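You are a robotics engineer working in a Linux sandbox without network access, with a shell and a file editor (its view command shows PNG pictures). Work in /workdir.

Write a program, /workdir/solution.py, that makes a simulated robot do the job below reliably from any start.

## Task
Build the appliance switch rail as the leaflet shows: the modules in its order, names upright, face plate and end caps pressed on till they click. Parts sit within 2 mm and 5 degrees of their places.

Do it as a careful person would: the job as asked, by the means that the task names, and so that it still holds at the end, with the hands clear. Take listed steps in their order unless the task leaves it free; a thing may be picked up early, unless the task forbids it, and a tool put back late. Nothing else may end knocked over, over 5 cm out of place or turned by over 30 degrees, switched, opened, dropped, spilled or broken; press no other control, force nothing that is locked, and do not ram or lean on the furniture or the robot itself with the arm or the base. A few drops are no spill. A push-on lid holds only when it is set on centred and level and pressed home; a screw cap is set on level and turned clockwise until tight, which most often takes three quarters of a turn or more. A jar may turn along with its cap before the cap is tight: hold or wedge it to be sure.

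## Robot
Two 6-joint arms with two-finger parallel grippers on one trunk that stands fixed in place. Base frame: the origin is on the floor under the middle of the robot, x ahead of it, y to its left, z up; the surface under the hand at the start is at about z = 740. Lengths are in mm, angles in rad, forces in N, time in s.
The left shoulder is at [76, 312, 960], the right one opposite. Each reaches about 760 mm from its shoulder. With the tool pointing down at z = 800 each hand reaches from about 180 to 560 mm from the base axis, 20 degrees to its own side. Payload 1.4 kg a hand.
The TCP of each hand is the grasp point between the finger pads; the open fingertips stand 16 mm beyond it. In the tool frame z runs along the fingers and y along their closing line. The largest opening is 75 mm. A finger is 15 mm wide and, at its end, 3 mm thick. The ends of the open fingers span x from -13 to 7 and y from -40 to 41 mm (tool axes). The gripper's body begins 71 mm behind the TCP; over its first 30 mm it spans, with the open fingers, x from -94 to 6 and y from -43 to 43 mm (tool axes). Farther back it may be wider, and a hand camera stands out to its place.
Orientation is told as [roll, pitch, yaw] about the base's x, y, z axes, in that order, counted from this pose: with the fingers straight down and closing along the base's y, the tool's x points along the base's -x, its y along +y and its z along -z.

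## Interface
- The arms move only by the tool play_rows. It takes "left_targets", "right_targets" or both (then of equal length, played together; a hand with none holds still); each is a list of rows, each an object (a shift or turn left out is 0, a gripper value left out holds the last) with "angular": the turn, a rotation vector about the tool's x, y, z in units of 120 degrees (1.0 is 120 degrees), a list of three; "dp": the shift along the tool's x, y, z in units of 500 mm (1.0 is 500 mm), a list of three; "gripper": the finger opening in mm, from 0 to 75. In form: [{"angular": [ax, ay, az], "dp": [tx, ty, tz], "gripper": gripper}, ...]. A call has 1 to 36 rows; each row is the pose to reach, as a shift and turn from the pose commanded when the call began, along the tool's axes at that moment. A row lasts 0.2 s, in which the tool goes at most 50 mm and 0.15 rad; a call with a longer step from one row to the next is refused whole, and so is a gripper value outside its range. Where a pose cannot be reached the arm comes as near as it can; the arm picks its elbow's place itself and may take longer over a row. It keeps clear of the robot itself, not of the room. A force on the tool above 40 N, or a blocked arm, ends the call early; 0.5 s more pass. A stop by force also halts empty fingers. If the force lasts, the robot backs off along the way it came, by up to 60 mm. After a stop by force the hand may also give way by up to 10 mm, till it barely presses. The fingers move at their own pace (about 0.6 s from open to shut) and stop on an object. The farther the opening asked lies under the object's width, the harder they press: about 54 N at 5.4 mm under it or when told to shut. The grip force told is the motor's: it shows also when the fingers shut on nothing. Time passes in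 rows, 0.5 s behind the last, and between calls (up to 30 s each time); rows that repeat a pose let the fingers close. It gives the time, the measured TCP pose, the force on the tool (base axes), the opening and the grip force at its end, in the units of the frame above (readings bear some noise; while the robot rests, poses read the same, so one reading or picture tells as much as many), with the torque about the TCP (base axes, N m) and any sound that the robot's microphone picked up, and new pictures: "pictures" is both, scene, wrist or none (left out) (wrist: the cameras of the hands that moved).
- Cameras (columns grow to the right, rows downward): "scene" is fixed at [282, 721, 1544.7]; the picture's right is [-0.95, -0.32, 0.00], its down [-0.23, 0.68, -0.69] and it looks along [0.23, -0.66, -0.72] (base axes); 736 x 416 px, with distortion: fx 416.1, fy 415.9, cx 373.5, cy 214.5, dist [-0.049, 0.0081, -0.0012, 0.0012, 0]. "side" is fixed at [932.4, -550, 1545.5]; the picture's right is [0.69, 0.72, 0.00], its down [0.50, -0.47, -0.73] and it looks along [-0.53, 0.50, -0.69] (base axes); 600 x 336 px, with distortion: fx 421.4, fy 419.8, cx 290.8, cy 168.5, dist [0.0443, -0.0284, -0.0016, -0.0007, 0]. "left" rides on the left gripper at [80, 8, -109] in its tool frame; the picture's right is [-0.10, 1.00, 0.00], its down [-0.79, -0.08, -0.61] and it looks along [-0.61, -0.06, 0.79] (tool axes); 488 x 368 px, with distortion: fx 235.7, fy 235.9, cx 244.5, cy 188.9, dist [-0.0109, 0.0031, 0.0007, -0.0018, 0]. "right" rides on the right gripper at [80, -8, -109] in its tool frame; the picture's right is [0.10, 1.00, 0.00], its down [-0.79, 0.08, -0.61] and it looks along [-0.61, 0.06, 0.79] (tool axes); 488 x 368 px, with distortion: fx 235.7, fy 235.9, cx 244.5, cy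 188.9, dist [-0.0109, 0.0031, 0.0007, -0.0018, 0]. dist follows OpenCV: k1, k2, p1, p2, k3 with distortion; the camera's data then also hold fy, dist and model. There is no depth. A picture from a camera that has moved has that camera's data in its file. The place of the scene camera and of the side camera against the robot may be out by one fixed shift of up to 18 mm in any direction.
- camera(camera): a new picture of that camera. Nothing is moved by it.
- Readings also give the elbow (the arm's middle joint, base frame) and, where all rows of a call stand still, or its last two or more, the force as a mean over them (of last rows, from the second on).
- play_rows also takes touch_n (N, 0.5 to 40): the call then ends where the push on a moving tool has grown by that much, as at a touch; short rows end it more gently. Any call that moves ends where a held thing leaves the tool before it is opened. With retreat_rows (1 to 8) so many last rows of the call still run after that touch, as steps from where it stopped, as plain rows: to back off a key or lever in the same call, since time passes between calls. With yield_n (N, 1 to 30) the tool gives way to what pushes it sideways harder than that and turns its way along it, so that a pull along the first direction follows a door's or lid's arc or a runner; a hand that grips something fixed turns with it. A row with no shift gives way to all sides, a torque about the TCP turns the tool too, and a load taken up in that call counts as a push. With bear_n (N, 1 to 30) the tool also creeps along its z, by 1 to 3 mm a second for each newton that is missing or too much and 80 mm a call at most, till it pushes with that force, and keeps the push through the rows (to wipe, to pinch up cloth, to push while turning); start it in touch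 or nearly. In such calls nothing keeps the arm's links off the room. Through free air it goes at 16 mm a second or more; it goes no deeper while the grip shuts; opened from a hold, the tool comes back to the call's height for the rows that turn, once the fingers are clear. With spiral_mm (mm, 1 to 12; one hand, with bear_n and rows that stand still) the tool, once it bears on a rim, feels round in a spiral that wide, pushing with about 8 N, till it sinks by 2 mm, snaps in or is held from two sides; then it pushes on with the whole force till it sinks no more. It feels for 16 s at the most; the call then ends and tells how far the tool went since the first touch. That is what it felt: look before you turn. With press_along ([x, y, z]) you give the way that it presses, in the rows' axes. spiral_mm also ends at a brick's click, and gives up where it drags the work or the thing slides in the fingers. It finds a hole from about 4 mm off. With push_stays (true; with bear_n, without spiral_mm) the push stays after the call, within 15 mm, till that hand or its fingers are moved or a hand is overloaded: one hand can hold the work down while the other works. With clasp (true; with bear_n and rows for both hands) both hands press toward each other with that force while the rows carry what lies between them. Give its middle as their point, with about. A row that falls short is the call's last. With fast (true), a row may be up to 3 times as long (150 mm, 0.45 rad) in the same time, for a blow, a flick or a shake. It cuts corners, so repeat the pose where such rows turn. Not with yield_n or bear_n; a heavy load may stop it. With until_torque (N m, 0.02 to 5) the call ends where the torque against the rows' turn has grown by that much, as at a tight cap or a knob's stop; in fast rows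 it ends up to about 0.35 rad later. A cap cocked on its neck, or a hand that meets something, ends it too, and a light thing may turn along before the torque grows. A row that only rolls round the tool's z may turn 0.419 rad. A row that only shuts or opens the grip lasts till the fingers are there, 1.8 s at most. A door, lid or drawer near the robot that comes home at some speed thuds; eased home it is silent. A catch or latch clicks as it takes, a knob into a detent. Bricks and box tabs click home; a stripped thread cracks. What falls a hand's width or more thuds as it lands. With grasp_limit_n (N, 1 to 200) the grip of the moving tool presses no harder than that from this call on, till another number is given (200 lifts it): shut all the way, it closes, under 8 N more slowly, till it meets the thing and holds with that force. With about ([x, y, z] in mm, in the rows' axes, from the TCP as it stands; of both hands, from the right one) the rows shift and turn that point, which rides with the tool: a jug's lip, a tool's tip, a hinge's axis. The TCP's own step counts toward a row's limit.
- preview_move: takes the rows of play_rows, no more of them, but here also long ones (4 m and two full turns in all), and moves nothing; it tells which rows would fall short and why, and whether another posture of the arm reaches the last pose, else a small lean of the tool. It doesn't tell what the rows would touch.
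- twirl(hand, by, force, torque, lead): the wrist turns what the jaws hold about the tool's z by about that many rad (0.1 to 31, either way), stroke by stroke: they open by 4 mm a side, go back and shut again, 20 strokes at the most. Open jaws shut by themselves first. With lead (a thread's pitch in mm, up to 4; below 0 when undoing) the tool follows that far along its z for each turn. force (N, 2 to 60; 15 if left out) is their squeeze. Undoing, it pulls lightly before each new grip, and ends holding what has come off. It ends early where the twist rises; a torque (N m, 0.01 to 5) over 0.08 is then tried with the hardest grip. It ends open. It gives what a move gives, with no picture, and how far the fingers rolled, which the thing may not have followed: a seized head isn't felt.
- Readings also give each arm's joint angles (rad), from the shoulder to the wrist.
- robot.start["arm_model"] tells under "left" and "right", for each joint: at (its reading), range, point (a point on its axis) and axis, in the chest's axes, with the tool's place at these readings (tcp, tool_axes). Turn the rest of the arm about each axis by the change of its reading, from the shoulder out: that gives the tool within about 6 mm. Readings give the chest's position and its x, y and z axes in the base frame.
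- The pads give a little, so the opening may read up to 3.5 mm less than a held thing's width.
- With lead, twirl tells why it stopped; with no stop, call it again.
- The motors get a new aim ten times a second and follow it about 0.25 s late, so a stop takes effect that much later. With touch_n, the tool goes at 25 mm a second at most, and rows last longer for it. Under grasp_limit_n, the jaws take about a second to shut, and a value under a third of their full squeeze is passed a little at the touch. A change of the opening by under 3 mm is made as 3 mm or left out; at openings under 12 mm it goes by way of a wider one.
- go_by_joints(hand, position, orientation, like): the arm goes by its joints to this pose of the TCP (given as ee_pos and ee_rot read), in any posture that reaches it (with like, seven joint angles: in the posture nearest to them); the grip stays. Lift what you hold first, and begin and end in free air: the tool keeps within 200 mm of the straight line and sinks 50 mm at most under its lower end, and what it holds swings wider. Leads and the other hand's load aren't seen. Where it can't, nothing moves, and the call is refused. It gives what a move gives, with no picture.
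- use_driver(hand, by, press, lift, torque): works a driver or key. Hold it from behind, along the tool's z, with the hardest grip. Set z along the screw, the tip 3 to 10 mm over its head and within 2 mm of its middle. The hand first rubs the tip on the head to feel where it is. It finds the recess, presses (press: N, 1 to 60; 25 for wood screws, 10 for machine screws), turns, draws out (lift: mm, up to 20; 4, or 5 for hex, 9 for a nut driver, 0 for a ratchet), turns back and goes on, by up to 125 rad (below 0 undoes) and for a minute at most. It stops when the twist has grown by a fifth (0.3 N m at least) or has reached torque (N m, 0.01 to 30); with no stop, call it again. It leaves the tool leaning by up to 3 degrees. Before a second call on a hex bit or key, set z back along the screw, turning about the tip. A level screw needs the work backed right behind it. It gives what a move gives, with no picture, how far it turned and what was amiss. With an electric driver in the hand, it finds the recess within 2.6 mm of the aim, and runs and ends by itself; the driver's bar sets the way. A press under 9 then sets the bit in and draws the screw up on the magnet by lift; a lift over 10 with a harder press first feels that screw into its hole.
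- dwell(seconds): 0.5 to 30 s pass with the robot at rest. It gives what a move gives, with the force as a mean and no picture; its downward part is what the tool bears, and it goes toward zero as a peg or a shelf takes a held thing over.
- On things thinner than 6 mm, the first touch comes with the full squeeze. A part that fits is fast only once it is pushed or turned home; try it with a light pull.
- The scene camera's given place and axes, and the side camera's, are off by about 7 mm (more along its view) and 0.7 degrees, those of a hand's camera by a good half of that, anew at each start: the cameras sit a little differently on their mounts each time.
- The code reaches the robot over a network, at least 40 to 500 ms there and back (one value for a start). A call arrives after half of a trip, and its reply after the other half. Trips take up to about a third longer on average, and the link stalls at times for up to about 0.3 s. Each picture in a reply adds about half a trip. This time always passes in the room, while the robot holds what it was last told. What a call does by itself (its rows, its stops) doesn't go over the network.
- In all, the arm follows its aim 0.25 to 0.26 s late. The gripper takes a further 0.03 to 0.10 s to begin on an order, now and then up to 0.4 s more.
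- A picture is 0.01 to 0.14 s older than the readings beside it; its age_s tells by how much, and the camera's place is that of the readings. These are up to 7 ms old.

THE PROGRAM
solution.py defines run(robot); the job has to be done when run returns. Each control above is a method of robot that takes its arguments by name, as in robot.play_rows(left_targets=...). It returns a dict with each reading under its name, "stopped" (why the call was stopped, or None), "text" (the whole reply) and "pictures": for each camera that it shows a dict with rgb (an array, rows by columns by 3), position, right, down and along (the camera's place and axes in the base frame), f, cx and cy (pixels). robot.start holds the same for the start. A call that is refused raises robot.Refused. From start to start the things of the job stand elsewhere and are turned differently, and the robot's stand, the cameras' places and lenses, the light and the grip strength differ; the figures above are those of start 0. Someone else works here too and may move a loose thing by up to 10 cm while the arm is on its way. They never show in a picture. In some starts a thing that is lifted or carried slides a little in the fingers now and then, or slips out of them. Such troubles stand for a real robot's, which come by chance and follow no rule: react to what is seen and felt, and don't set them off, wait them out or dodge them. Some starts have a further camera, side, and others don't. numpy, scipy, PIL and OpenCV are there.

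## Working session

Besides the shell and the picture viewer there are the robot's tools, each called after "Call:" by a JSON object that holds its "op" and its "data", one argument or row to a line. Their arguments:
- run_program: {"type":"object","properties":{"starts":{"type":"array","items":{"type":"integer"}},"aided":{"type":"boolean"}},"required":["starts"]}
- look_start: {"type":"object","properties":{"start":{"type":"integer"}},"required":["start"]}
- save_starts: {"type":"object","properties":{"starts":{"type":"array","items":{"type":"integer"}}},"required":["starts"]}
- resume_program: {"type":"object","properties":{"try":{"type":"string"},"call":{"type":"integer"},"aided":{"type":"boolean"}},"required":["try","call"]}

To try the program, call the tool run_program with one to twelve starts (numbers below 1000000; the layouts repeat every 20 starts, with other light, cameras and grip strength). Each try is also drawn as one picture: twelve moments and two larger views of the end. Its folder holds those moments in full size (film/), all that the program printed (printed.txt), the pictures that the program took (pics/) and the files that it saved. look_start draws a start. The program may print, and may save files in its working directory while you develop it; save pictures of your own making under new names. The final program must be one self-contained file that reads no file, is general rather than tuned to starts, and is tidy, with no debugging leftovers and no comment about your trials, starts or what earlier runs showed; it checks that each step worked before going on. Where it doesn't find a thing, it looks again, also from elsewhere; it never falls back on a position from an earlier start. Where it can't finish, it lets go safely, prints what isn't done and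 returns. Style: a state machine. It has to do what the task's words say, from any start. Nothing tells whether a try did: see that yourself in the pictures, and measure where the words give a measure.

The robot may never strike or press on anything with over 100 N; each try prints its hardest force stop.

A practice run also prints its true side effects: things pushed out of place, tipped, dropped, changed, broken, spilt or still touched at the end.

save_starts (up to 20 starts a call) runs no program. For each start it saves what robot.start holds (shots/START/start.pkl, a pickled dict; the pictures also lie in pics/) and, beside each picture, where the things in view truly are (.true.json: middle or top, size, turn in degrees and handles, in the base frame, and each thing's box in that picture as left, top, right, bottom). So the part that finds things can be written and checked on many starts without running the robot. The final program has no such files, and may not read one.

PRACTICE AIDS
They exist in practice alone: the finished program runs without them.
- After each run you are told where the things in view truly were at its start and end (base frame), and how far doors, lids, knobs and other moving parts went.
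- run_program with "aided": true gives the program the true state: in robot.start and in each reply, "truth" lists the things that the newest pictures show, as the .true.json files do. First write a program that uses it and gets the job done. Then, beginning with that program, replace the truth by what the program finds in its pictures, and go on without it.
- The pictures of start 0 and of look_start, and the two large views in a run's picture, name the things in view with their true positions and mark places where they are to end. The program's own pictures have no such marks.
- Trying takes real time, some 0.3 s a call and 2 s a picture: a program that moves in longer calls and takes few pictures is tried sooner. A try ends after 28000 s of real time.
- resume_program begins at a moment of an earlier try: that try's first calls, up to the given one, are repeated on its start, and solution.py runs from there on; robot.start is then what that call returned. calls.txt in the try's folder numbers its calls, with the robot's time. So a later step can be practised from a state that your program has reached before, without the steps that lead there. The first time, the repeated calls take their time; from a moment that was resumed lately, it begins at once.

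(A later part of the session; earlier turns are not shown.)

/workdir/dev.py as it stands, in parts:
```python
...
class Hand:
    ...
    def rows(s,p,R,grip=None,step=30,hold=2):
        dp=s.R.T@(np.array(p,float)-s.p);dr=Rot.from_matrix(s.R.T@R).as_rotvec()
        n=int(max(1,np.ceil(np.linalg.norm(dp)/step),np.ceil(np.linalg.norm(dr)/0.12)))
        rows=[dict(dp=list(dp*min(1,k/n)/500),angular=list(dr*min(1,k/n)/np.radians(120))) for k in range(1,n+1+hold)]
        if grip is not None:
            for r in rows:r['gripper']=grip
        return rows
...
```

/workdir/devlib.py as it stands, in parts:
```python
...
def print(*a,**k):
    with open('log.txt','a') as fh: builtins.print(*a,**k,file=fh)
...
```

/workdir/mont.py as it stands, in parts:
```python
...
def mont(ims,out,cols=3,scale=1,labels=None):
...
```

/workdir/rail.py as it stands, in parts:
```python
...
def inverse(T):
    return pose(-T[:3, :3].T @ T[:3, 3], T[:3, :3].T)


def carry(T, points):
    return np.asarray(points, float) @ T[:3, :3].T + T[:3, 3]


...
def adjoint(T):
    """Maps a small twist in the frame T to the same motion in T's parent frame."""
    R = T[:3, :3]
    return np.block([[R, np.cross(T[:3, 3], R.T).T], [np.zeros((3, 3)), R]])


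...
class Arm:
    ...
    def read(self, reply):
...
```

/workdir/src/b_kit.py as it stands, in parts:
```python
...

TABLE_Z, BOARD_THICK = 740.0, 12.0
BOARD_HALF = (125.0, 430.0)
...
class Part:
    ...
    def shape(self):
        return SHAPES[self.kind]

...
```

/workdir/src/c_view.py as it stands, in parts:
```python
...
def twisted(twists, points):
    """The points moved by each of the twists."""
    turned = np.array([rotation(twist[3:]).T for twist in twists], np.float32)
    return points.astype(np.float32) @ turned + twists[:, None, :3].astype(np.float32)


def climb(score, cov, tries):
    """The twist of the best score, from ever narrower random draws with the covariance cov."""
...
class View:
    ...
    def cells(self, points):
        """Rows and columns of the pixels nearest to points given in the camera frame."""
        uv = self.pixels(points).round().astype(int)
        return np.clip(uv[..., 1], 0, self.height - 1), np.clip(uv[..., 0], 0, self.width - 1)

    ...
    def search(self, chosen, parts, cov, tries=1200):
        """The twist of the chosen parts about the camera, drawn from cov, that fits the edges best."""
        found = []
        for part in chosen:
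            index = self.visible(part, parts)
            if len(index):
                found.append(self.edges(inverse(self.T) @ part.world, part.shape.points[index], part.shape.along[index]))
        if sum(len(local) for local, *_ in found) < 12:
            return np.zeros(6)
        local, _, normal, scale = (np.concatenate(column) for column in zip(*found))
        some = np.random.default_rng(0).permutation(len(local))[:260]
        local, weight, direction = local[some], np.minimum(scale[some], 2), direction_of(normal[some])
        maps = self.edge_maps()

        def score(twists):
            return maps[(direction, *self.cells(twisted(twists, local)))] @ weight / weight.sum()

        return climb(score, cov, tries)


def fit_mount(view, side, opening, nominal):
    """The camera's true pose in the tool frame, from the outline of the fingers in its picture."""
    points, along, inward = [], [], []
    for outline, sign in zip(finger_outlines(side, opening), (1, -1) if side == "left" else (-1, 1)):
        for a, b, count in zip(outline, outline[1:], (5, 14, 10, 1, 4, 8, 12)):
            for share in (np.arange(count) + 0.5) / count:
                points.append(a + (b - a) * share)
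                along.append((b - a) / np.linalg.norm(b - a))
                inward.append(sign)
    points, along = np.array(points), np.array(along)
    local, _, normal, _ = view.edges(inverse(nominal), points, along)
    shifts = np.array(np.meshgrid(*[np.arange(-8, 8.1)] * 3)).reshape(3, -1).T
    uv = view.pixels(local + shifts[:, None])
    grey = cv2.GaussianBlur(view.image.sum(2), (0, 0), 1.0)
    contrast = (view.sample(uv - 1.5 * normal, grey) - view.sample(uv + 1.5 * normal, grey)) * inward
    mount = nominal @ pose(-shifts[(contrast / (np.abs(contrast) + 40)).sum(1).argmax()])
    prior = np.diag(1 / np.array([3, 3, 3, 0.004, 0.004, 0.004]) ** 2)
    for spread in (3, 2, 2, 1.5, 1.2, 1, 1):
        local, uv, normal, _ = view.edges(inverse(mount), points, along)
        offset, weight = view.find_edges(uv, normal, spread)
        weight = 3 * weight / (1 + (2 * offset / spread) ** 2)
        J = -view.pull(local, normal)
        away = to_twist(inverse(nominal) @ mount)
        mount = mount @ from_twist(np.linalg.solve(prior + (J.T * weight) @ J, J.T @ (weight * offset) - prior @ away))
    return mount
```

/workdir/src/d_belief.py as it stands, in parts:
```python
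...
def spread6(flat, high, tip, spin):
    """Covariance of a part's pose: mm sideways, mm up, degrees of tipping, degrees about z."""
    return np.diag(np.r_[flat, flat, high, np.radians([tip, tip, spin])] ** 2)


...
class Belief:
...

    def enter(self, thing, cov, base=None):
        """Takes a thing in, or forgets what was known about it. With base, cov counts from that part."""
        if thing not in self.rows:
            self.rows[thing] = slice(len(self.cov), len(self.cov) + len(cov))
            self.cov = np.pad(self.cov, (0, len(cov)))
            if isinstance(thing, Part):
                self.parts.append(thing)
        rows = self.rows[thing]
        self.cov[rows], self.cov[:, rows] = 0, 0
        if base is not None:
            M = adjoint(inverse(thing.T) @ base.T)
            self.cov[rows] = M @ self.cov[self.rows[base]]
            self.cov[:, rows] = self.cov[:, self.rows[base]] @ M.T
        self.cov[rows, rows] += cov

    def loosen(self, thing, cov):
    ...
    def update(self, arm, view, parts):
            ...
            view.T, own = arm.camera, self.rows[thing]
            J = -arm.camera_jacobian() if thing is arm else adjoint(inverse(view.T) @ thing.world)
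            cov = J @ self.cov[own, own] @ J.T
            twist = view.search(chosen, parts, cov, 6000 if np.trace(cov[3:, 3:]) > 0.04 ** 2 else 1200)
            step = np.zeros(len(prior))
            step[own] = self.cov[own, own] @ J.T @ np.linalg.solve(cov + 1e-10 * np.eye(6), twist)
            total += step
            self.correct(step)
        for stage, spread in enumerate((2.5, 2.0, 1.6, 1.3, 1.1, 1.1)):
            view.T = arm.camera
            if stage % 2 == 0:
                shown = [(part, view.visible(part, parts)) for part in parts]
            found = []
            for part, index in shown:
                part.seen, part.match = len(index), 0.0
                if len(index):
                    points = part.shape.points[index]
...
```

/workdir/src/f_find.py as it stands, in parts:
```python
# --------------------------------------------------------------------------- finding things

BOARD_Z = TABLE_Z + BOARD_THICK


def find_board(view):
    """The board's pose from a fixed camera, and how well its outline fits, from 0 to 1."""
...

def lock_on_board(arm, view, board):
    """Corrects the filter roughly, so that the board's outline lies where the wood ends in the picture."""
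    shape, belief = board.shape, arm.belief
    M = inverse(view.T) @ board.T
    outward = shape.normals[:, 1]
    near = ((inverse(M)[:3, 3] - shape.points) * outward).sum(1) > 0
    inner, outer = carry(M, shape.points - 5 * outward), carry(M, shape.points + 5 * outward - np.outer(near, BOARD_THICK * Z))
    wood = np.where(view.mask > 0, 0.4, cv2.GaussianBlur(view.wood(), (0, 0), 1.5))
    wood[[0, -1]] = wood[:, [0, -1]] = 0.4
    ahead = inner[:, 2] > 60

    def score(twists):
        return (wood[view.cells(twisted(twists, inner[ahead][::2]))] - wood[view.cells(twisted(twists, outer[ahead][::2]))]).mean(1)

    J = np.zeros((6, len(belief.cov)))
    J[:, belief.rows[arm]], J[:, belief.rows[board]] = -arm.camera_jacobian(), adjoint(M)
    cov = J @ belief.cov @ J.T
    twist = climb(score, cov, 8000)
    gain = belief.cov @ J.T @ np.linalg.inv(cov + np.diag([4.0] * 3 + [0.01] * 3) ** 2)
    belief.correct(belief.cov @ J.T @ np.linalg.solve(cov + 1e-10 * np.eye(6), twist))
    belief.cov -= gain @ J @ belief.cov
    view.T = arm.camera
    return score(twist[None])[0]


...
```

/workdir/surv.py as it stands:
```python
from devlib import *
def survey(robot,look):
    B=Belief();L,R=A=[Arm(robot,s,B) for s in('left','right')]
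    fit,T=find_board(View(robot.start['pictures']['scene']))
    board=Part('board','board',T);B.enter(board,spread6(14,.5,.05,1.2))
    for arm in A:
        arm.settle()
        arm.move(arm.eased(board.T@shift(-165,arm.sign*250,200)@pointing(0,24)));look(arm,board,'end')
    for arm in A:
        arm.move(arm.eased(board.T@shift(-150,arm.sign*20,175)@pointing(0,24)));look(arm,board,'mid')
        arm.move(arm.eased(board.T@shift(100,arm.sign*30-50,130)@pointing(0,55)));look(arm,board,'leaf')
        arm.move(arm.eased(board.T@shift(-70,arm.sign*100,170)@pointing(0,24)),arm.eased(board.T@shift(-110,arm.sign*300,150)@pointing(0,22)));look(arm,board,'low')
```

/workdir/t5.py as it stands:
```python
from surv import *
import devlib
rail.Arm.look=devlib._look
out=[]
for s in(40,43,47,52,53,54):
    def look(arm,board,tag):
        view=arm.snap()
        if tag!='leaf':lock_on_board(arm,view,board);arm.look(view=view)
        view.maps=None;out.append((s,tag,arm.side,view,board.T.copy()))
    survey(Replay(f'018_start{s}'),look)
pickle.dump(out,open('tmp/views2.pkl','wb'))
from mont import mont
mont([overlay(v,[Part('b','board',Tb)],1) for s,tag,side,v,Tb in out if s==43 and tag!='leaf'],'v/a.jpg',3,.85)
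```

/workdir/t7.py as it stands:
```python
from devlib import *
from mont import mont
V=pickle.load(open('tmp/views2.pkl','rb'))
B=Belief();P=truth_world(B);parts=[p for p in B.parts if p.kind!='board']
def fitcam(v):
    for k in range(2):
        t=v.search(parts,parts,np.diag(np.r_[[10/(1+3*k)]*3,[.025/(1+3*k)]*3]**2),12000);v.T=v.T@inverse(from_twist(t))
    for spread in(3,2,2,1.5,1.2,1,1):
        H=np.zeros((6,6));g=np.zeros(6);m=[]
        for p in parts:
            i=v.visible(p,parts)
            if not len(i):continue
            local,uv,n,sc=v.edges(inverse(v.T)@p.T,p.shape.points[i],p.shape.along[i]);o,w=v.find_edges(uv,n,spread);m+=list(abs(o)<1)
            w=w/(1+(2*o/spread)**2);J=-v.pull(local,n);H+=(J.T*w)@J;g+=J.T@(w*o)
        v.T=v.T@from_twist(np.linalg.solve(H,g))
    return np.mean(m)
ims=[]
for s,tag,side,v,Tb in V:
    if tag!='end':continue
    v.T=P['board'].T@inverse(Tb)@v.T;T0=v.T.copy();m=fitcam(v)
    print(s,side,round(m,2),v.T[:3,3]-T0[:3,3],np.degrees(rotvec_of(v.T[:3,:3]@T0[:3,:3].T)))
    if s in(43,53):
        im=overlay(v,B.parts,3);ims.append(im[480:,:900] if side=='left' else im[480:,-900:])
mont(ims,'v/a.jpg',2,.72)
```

View /workdir/v/a.jpg

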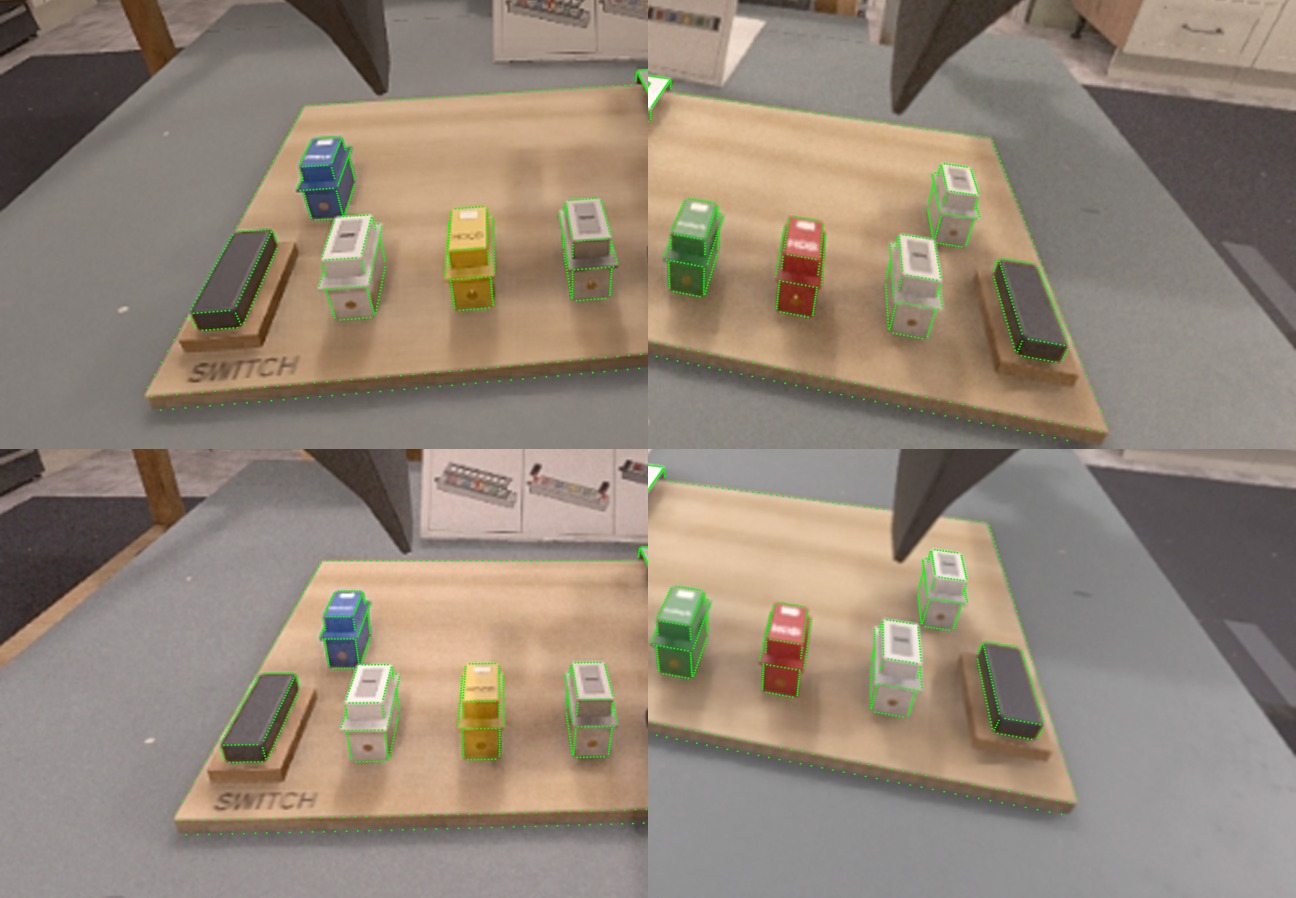

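```bash
cd /workdir; python3 - <<'EOF'
s=open('src/f_find.py').read()
s=s[:s.index('def lock_on_board')]+s[s.index('HUES ='):]
s=s.replace("BOARD_Z = TABLE_Z + BOARD_THICK\n\n\n","")
s=s.replace("# --------------------------------------------------------------------------- finding things\n\n","# --------------------------------------------------------------------------- finding things\n\n\n")
open('src/f_find.py','w').write(s)
s=open('src/b_kit.py').read()
s=s.replace("TABLE_Z, BOARD_THICK = 740.0, 12.0","TABLE_Z, BOARD_Z, BOARD_THICK = 740.0, 752.0, 10.3")
open('src/b_kit.py','w').write(s)
s=open('src/c_view.py').read()
s=s.replace('''        """The twist of the chosen parts about the camera, drawn from cov, that fits the edges best."""
''','''        """The twist of the chosen parts about the camera, drawn from cov, that fits the edges best."""
        if [part.kind for part in chosen] == ["board"] and tries > 1200:
            return self.search_wood(chosen[0], cov, tries)
''')
s=s.replace('''

def fit_mount''','''
    def search_wood(self, board, cov, tries):
        """The twist of the board about the camera that lays its outline where the wood ends."""
        M = inverse(self.T) @ board.T
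        top = np.flatnonzero((board.shape.points[:, 2] == 0) & (carry(M, board.shape.points)[:, 2] > 60))[::2]
        points, outward = board.shape.points[top], board.shape.normals[top, 1]
        near = ((inverse(M)[:3, 3] - points) * outward).sum(1) > 0
        inner, outer = carry(M, points - 5 * outward), carry(M, points + 5 * outward - np.outer(near, BOARD_THICK * Z))
        wood = np.where(self.mask > 0, 0.4, cv2.GaussianBlur(self.wood(), (0, 0), 1.5))
        wood[[0, -1]] = wood[:, [0, -1]] = 0.4
        return climb(lambda twists: (wood[self.cells(twisted(twists, inner))] - wood[self.cells(twisted(twists, outer))]).mean(1), cov, tries)


def fit_mount''')
open('src/c_view.py','w').write(s)
s=open('src/d_belief.py').read()
s=s.replace('''    def enter(self, thing, cov, base=None):
        """Takes a thing in, or forgets what was known about it. With base, cov counts from that part."""''','''    def enter(self, thing, cov):
        """Takes a thing in, or forgets what was known about it."""''')
s=s.replace('''        if base is not None:
            M = adjoint(inverse(thing.T) @ base.T)
            self.cov[rows] = M @ self.cov[self.rows[base]]
            self.cov[:, rows] = self.cov[:, self.rows[base]] @ M.T
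        self.cov[rows, rows] += cov
''','''        self.cov[rows, rows] = cov

    def anchor(self, board, arms, flat, spin):
        """Lets the board define the room's frame; the doubt about its place goes to both arms alike."""
        self.enter(board, spread6(0.1, 0.3, 0.02, 0.01))
        common = np.zeros((len(self.cov), 3))
        for arm in arms:
            first = self.rows[arm].start
            common[first, 2] = arm.axes[0, 2]
            common[first + 12:first + 15] = np.c_[X, Y, np.cross(Z, arm.pivots[0] - board.T[:3, 3])]
        self.cov += common @ np.diag([flat ** 2, flat ** 2, np.radians(spin) ** 2]) @ common.T
''')
s=s.replace("for stage, spread in enumerate((2.5, 2.0, 1.6, 1.3, 1.1, 1.1)):","for stage, spread in enumerate((2.5, 2.0, 1.6, 1.3, 1.1, 1.1) if len(parts) > 1 else (4, 4, 3, 2.5, 2, 1.6, 1.3, 1.1)):")
open('src/d_belief.py','w').write(s)
s=open('surv.py').read()
s=s.replace("B.enter(board,spread6(14,.5,.05,1.2))","B.anchor(board,A,14,1.2)")
open('surv.py','w').write(s)
s=open('t5.py').read()
s=s.replace("lock_on_board(arm,view,board);","")
open('t5.py','w').write(s)
s=open('t7.py').read()
s=s.replace("if tag!='end':continue","if tag=='leaf':continue").replace("print(s,side,","print(s,tag,side,").replace("if s in(43,53):","if 0:").replace("mont(ims,'v/a.jpg',2,.72)","")
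open('t7.py','w').write(s)
EOF
./build.sh; python3 t5.py; python3 t7.py | paste - - | column -t -s$'\t'
```

```text
bash: column: command not found
```

```bash
cd /workdir && ls && wc -l src/*.py && cat build.sh && cat src/a_geom.py src/b_kit.py
```

```text
__pycache__
a1.py
build.sh
dev.py
devlib.py
f1.py
f2.py
g1.py
g2.py
g3.py
g4.py
g5.py
id1.py
id2.py
kin.py
mont.py
pics
r1.py
rail.py
rot.py
runs
shots
solution.py
src
start0
summ.py
surv.py
t1.py
t2.py
t3.py
t4.py
t5.py
t6.py
t7.py
tmp
trk.py
v
   92 src/a_geom.py
  140 src/b_kit.py
  238 src/c_view.py
  148 src/d_belief.py
  240 src/e_arm.py
   83 src/f_find.py
  136 src/h_hand.py
 1077 total
#!/bin/sh
cd /workdir; cat src/*.py > rail.py
"""Builds the appliance switch rail with two soft arms and their hand cameras.

The arm readings are some degrees off, so every picture is fitted to edge models of the kit.
One Kalman filter holds the poses of the parts and the reading errors of both arms.
Parts go in corner first, which lets the soft joints take up the last millimetres.
Lengths are in mm, forces in N; angles are in rad unless a name or a table says degrees.
"""
import cv2
import numpy as np

# --------------------------------------------------------------------------- poses

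X, Y, Z = np.eye(3)


def rotation(rotvec):
    return cv2.Rodrigues(np.asarray(rotvec, float))[0]


def rotvec_of(R):
    v = np.array([R[2, 1] - R[1, 2], R[0, 2] - R[2, 0], R[1, 0] - R[0, 1]]) / 2
    sine, cosine = np.linalg.norm(v), (np.trace(R) - 1) / 2
    if cosine < -0.9:
        return cv2.Rodrigues(R)[0].ravel()
    return v * np.arctan2(sine, cosine) / sine if sine > 1e-12 else v


def pose(place=(0, 0, 0), R=None):
    T = np.eye(4)
    T[:3, 3] = place
    if R is not None:
        T[:3, :3] = R
    return T


def shift(x=0.0, y=0.0, z=0.0):
    return pose((x, y, z))


def turn(axis, degrees):
    return pose(R=rotation(axis * np.radians(degrees)))


def inverse(T):
    return pose(-T[:3, :3].T @ T[:3, 3], T[:3, :3].T)


def carry(T, points):
    return np.asarray(points, float) @ T[:3, :3].T + T[:3, 3]


def about(point, motion):
    """The motion carried out about a point."""
    return pose(point) @ motion @ pose(-np.asarray(point, float))


def from_twist(twist):
    return pose(twist[:3], rotation(twist[3:]))


def to_twist(T):
    return np.r_[T[:3, 3], rotvec_of(T[:3, :3])]


def blend(A, B, share):
    return A @ from_twist(to_twist(inverse(A) @ B) * share)


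def heading(T):
    return np.degrees(np.arctan2(T[1, 0], T[0, 0]))


def gap(A, B):
    """Distance in mm and angle in degrees between two poses."""
    twist = to_twist(inverse(A) @ B)
    return np.linalg.norm(twist[:3]), np.degrees(np.linalg.norm(twist[3:]))


def adjoint(T):
    """Maps a small twist in the frame T to the same motion in T's parent frame."""
    R = T[:3, :3]
    return np.block([[R, np.cross(T[:3, 3], R.T).T], [np.zeros((3, 3)), R]])


DOWN = pose(R=np.diag([-1.0, 1.0, -1.0]))


def pointing(yaw, tilt):
    """Fingers down, leaning by tilt degrees toward the direction yaw; the camera is behind."""
    return turn(Z, yaw) @ turn(Y, -tilt) @ DOWN


# --------------------------------------------------------------------------- the kit
# Part frames: x across the rail, y along it toward the gland, z up from the part's underside.

TABLE_Z, BOARD_Z, BOARD_THICK = 740.0, 752.0, 10.3
BOARD_HALF = (125.0, 430.0)
PITCH = 28.0
SLOT_Y = (3.5 - np.arange(8)) * PITCH
TROUGH_HIGH, GRID_HIGH, PLATE_HIGH, MODULE_HIGH, CAP_HIGH = 34.0, 15.8, 13.5, 43.7, 24.3
GRID_SINK, MODULE_SINK, PIN_LONG = 8.0, 28.3, 10.6
CAP_Y = 138.2


class Shape:
    """Edge points with their directions and face normals, and boxes that block the view."""

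    def __init__(self, spacing=2.0):
        self.spacing = spacing
        self.points, self.along, self.normals, self.boxes = [], [], [], []

    def edge(self, a, b, normal_a, normal_b):
        a, b = np.array(a, float), np.array(b, float)
        length = np.linalg.norm(b - a)
        count = max(1, int((length - 2) / self.spacing))
        margin = min(1.5 / length, 1 / 3)
        for share in margin + (1 - 2 * margin) * (np.arange(count) + 0.5) / count:
            self.points.append(a + (b - a) * share)
            self.along.append((b - a) / length)
            self.normals.append([normal_a, normal_b])

    def rim(self, hx, hy, z, y=0.0, up=1, out=1, ends=True):
        for s in (1, -1):
            self.edge((s * hx, y - hy, z), (s * hx, y + hy, z), up * Z, out * s * X)
            if ends:
                self.edge((-hx, y + s * hy, z), (hx, y + s * hy, z), up * Z, out * s * Y)

    def posts(self, hx, hy, low, high):
        for s in (1, -1):
            for t in (1, -1):
                self.edge((s * hx, t * hy, low), (s * hx, t * hy, high), s * X, t * Y)

    def ring(self, centre, radius):
        for angle in np.arange(12) * np.pi / 6:
            self.points.append(centre + radius * np.array([np.cos(angle), np.sin(angle), 0]))
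            self.along.append([-np.sin(angle), np.cos(angle), 0])
            self.normals.append([Z, Z])

    def box(self, xs, ys, zs):
        self.boxes.append([[min(xs), min(ys), min(zs)], [max(xs), max(ys), max(zs)]])

    def ladder(self, hx, hy, low, high, window_x, window_y):
        for s in (1, -1):
            self.box((s * window_x, s * hx), (-hy, hy), (low, high))
        for ys in zip(np.r_[hy, SLOT_Y - window_y], np.r_[SLOT_Y + window_y, -hy]):
            self.box((-window_x, window_x), ys, (low, high))
        self.rim(hx, hy, high)
        self.posts(hx, hy, 0, high)
        for y in SLOT_Y:
            self.rim(window_x, window_y, high, y, out=-1)

    def finish(self):
        for name in ("points", "along", "normals", "boxes"):
            setattr(self, name, np.array(getattr(self, name), float))
        self.centre = (self.boxes[:, 0].min(0) + self.boxes[:, 1].max(0)) / 2
        self.radius = np.linalg.norm(self.boxes[:, 1].max(0) - self.centre)
        return self


def make_shapes():
    board = Shape(6.0)
    board.rim(*BOARD_HALF, 0)
    board.rim(*BOARD_HALF, -BOARD_THICK, up=-1)
    board.box((-BOARD_HALF[0], BOARD_HALF[0]), (-BOARD_HALF[1], BOARD_HALF[1]), (-BOARD_THICK, -0.6))

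    trough = Shape()
    for s in (1, -1):
        trough.box((s * 24, s * 26.9), (-150.2, 150.2), (0, TROUGH_HIGH))
        trough.box((-26.9, 26.9), (s * 125.6, s * 150.2), (0, TROUGH_HIGH))
        for t in (1, -1):
            trough.ring(np.array([t * 14, s * CAP_Y, TROUGH_HIGH]), 4.1)
    trough.box((-26.9, 26.9), (-150.2, 150.2), (0, 2))
    trough.box((-7, 7), (150, 171), (10, 24))
    trough.rim(26.9, 150.2, TROUGH_HIGH)
    trough.rim(24, 125.6, TROUGH_HIGH, out=-1)
    trough.posts(26.9, 150.2, 8, TROUGH_HIGH)

    grid = Shape()
    grid.ladder(23.5, 125, 0, GRID_HIGH, 18.2, 11.45)
    grid.rim(23.5, 125, 0, up=-1)

    plate = Shape()
    plate.ladder(27, 125, PLATE_HIGH - 2, PLATE_HIGH, 15.7, 11.15)
    plate.rim(27, 125, 0, up=-1, ends=False)
    for s in (1, -1):
        plate.box((s * 25, s * 27), (-125, 125), (0, PLATE_HIGH))

    module = Shape()
    flange = MODULE_SINK + 1.5
    module.box((-17.5, 17.5), (-10.6, 10.6), (0, MODULE_SINK))
    module.box((-21, 21), (-12.9, 12.9), (MODULE_SINK, flange))
    module.box((-14.6, 14.6), (-10.2, 10.2), (flange, MODULE_HIGH))
    module.rim(17.5, 10.6, 0, up=-1)
    module.posts(17.5, 10.6, 0, MODULE_SINK)
    module.rim(21, 12.9, flange)
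    module.rim(14.6, 10.2, MODULE_HIGH)
    module.posts(14.6, 10.2, flange, MODULE_HIGH)

    cap = Shape()
    cap.box((-26.3, 26.3), (-11.3, 11.3), (PIN_LONG, CAP_HIGH))
    cap.rim(26.3, 11.3, CAP_HIGH)
    cap.rim(26.3, 11.3, PIN_LONG, up=-1)
    cap.posts(26.3, 11.3, PIN_LONG, CAP_HIGH)

    shapes = dict(board=board, trough=trough, grid=grid, plate=plate, module=module, cap=cap)
    return {kind: shape.finish() for kind, shape in shapes.items()}


SHAPES = make_shapes()


class Part:
    """A thing of the kit. Its pose T is in the room, or in the tool frame of its holder."""

    def __init__(self, name, kind, T):
        self.name, self.kind, self.T = name, kind, T
        self.holder = None
        self.match = 0.0
        self.seen = 0

    @property
    def shape(self):
        return SHAPES[self.kind]

    @property
    def world(self):
        return self.holder.tool @ self.T if self.holder else self.T

    def correct(self, step):
        self.T = self.T @ from_twist(step)
```

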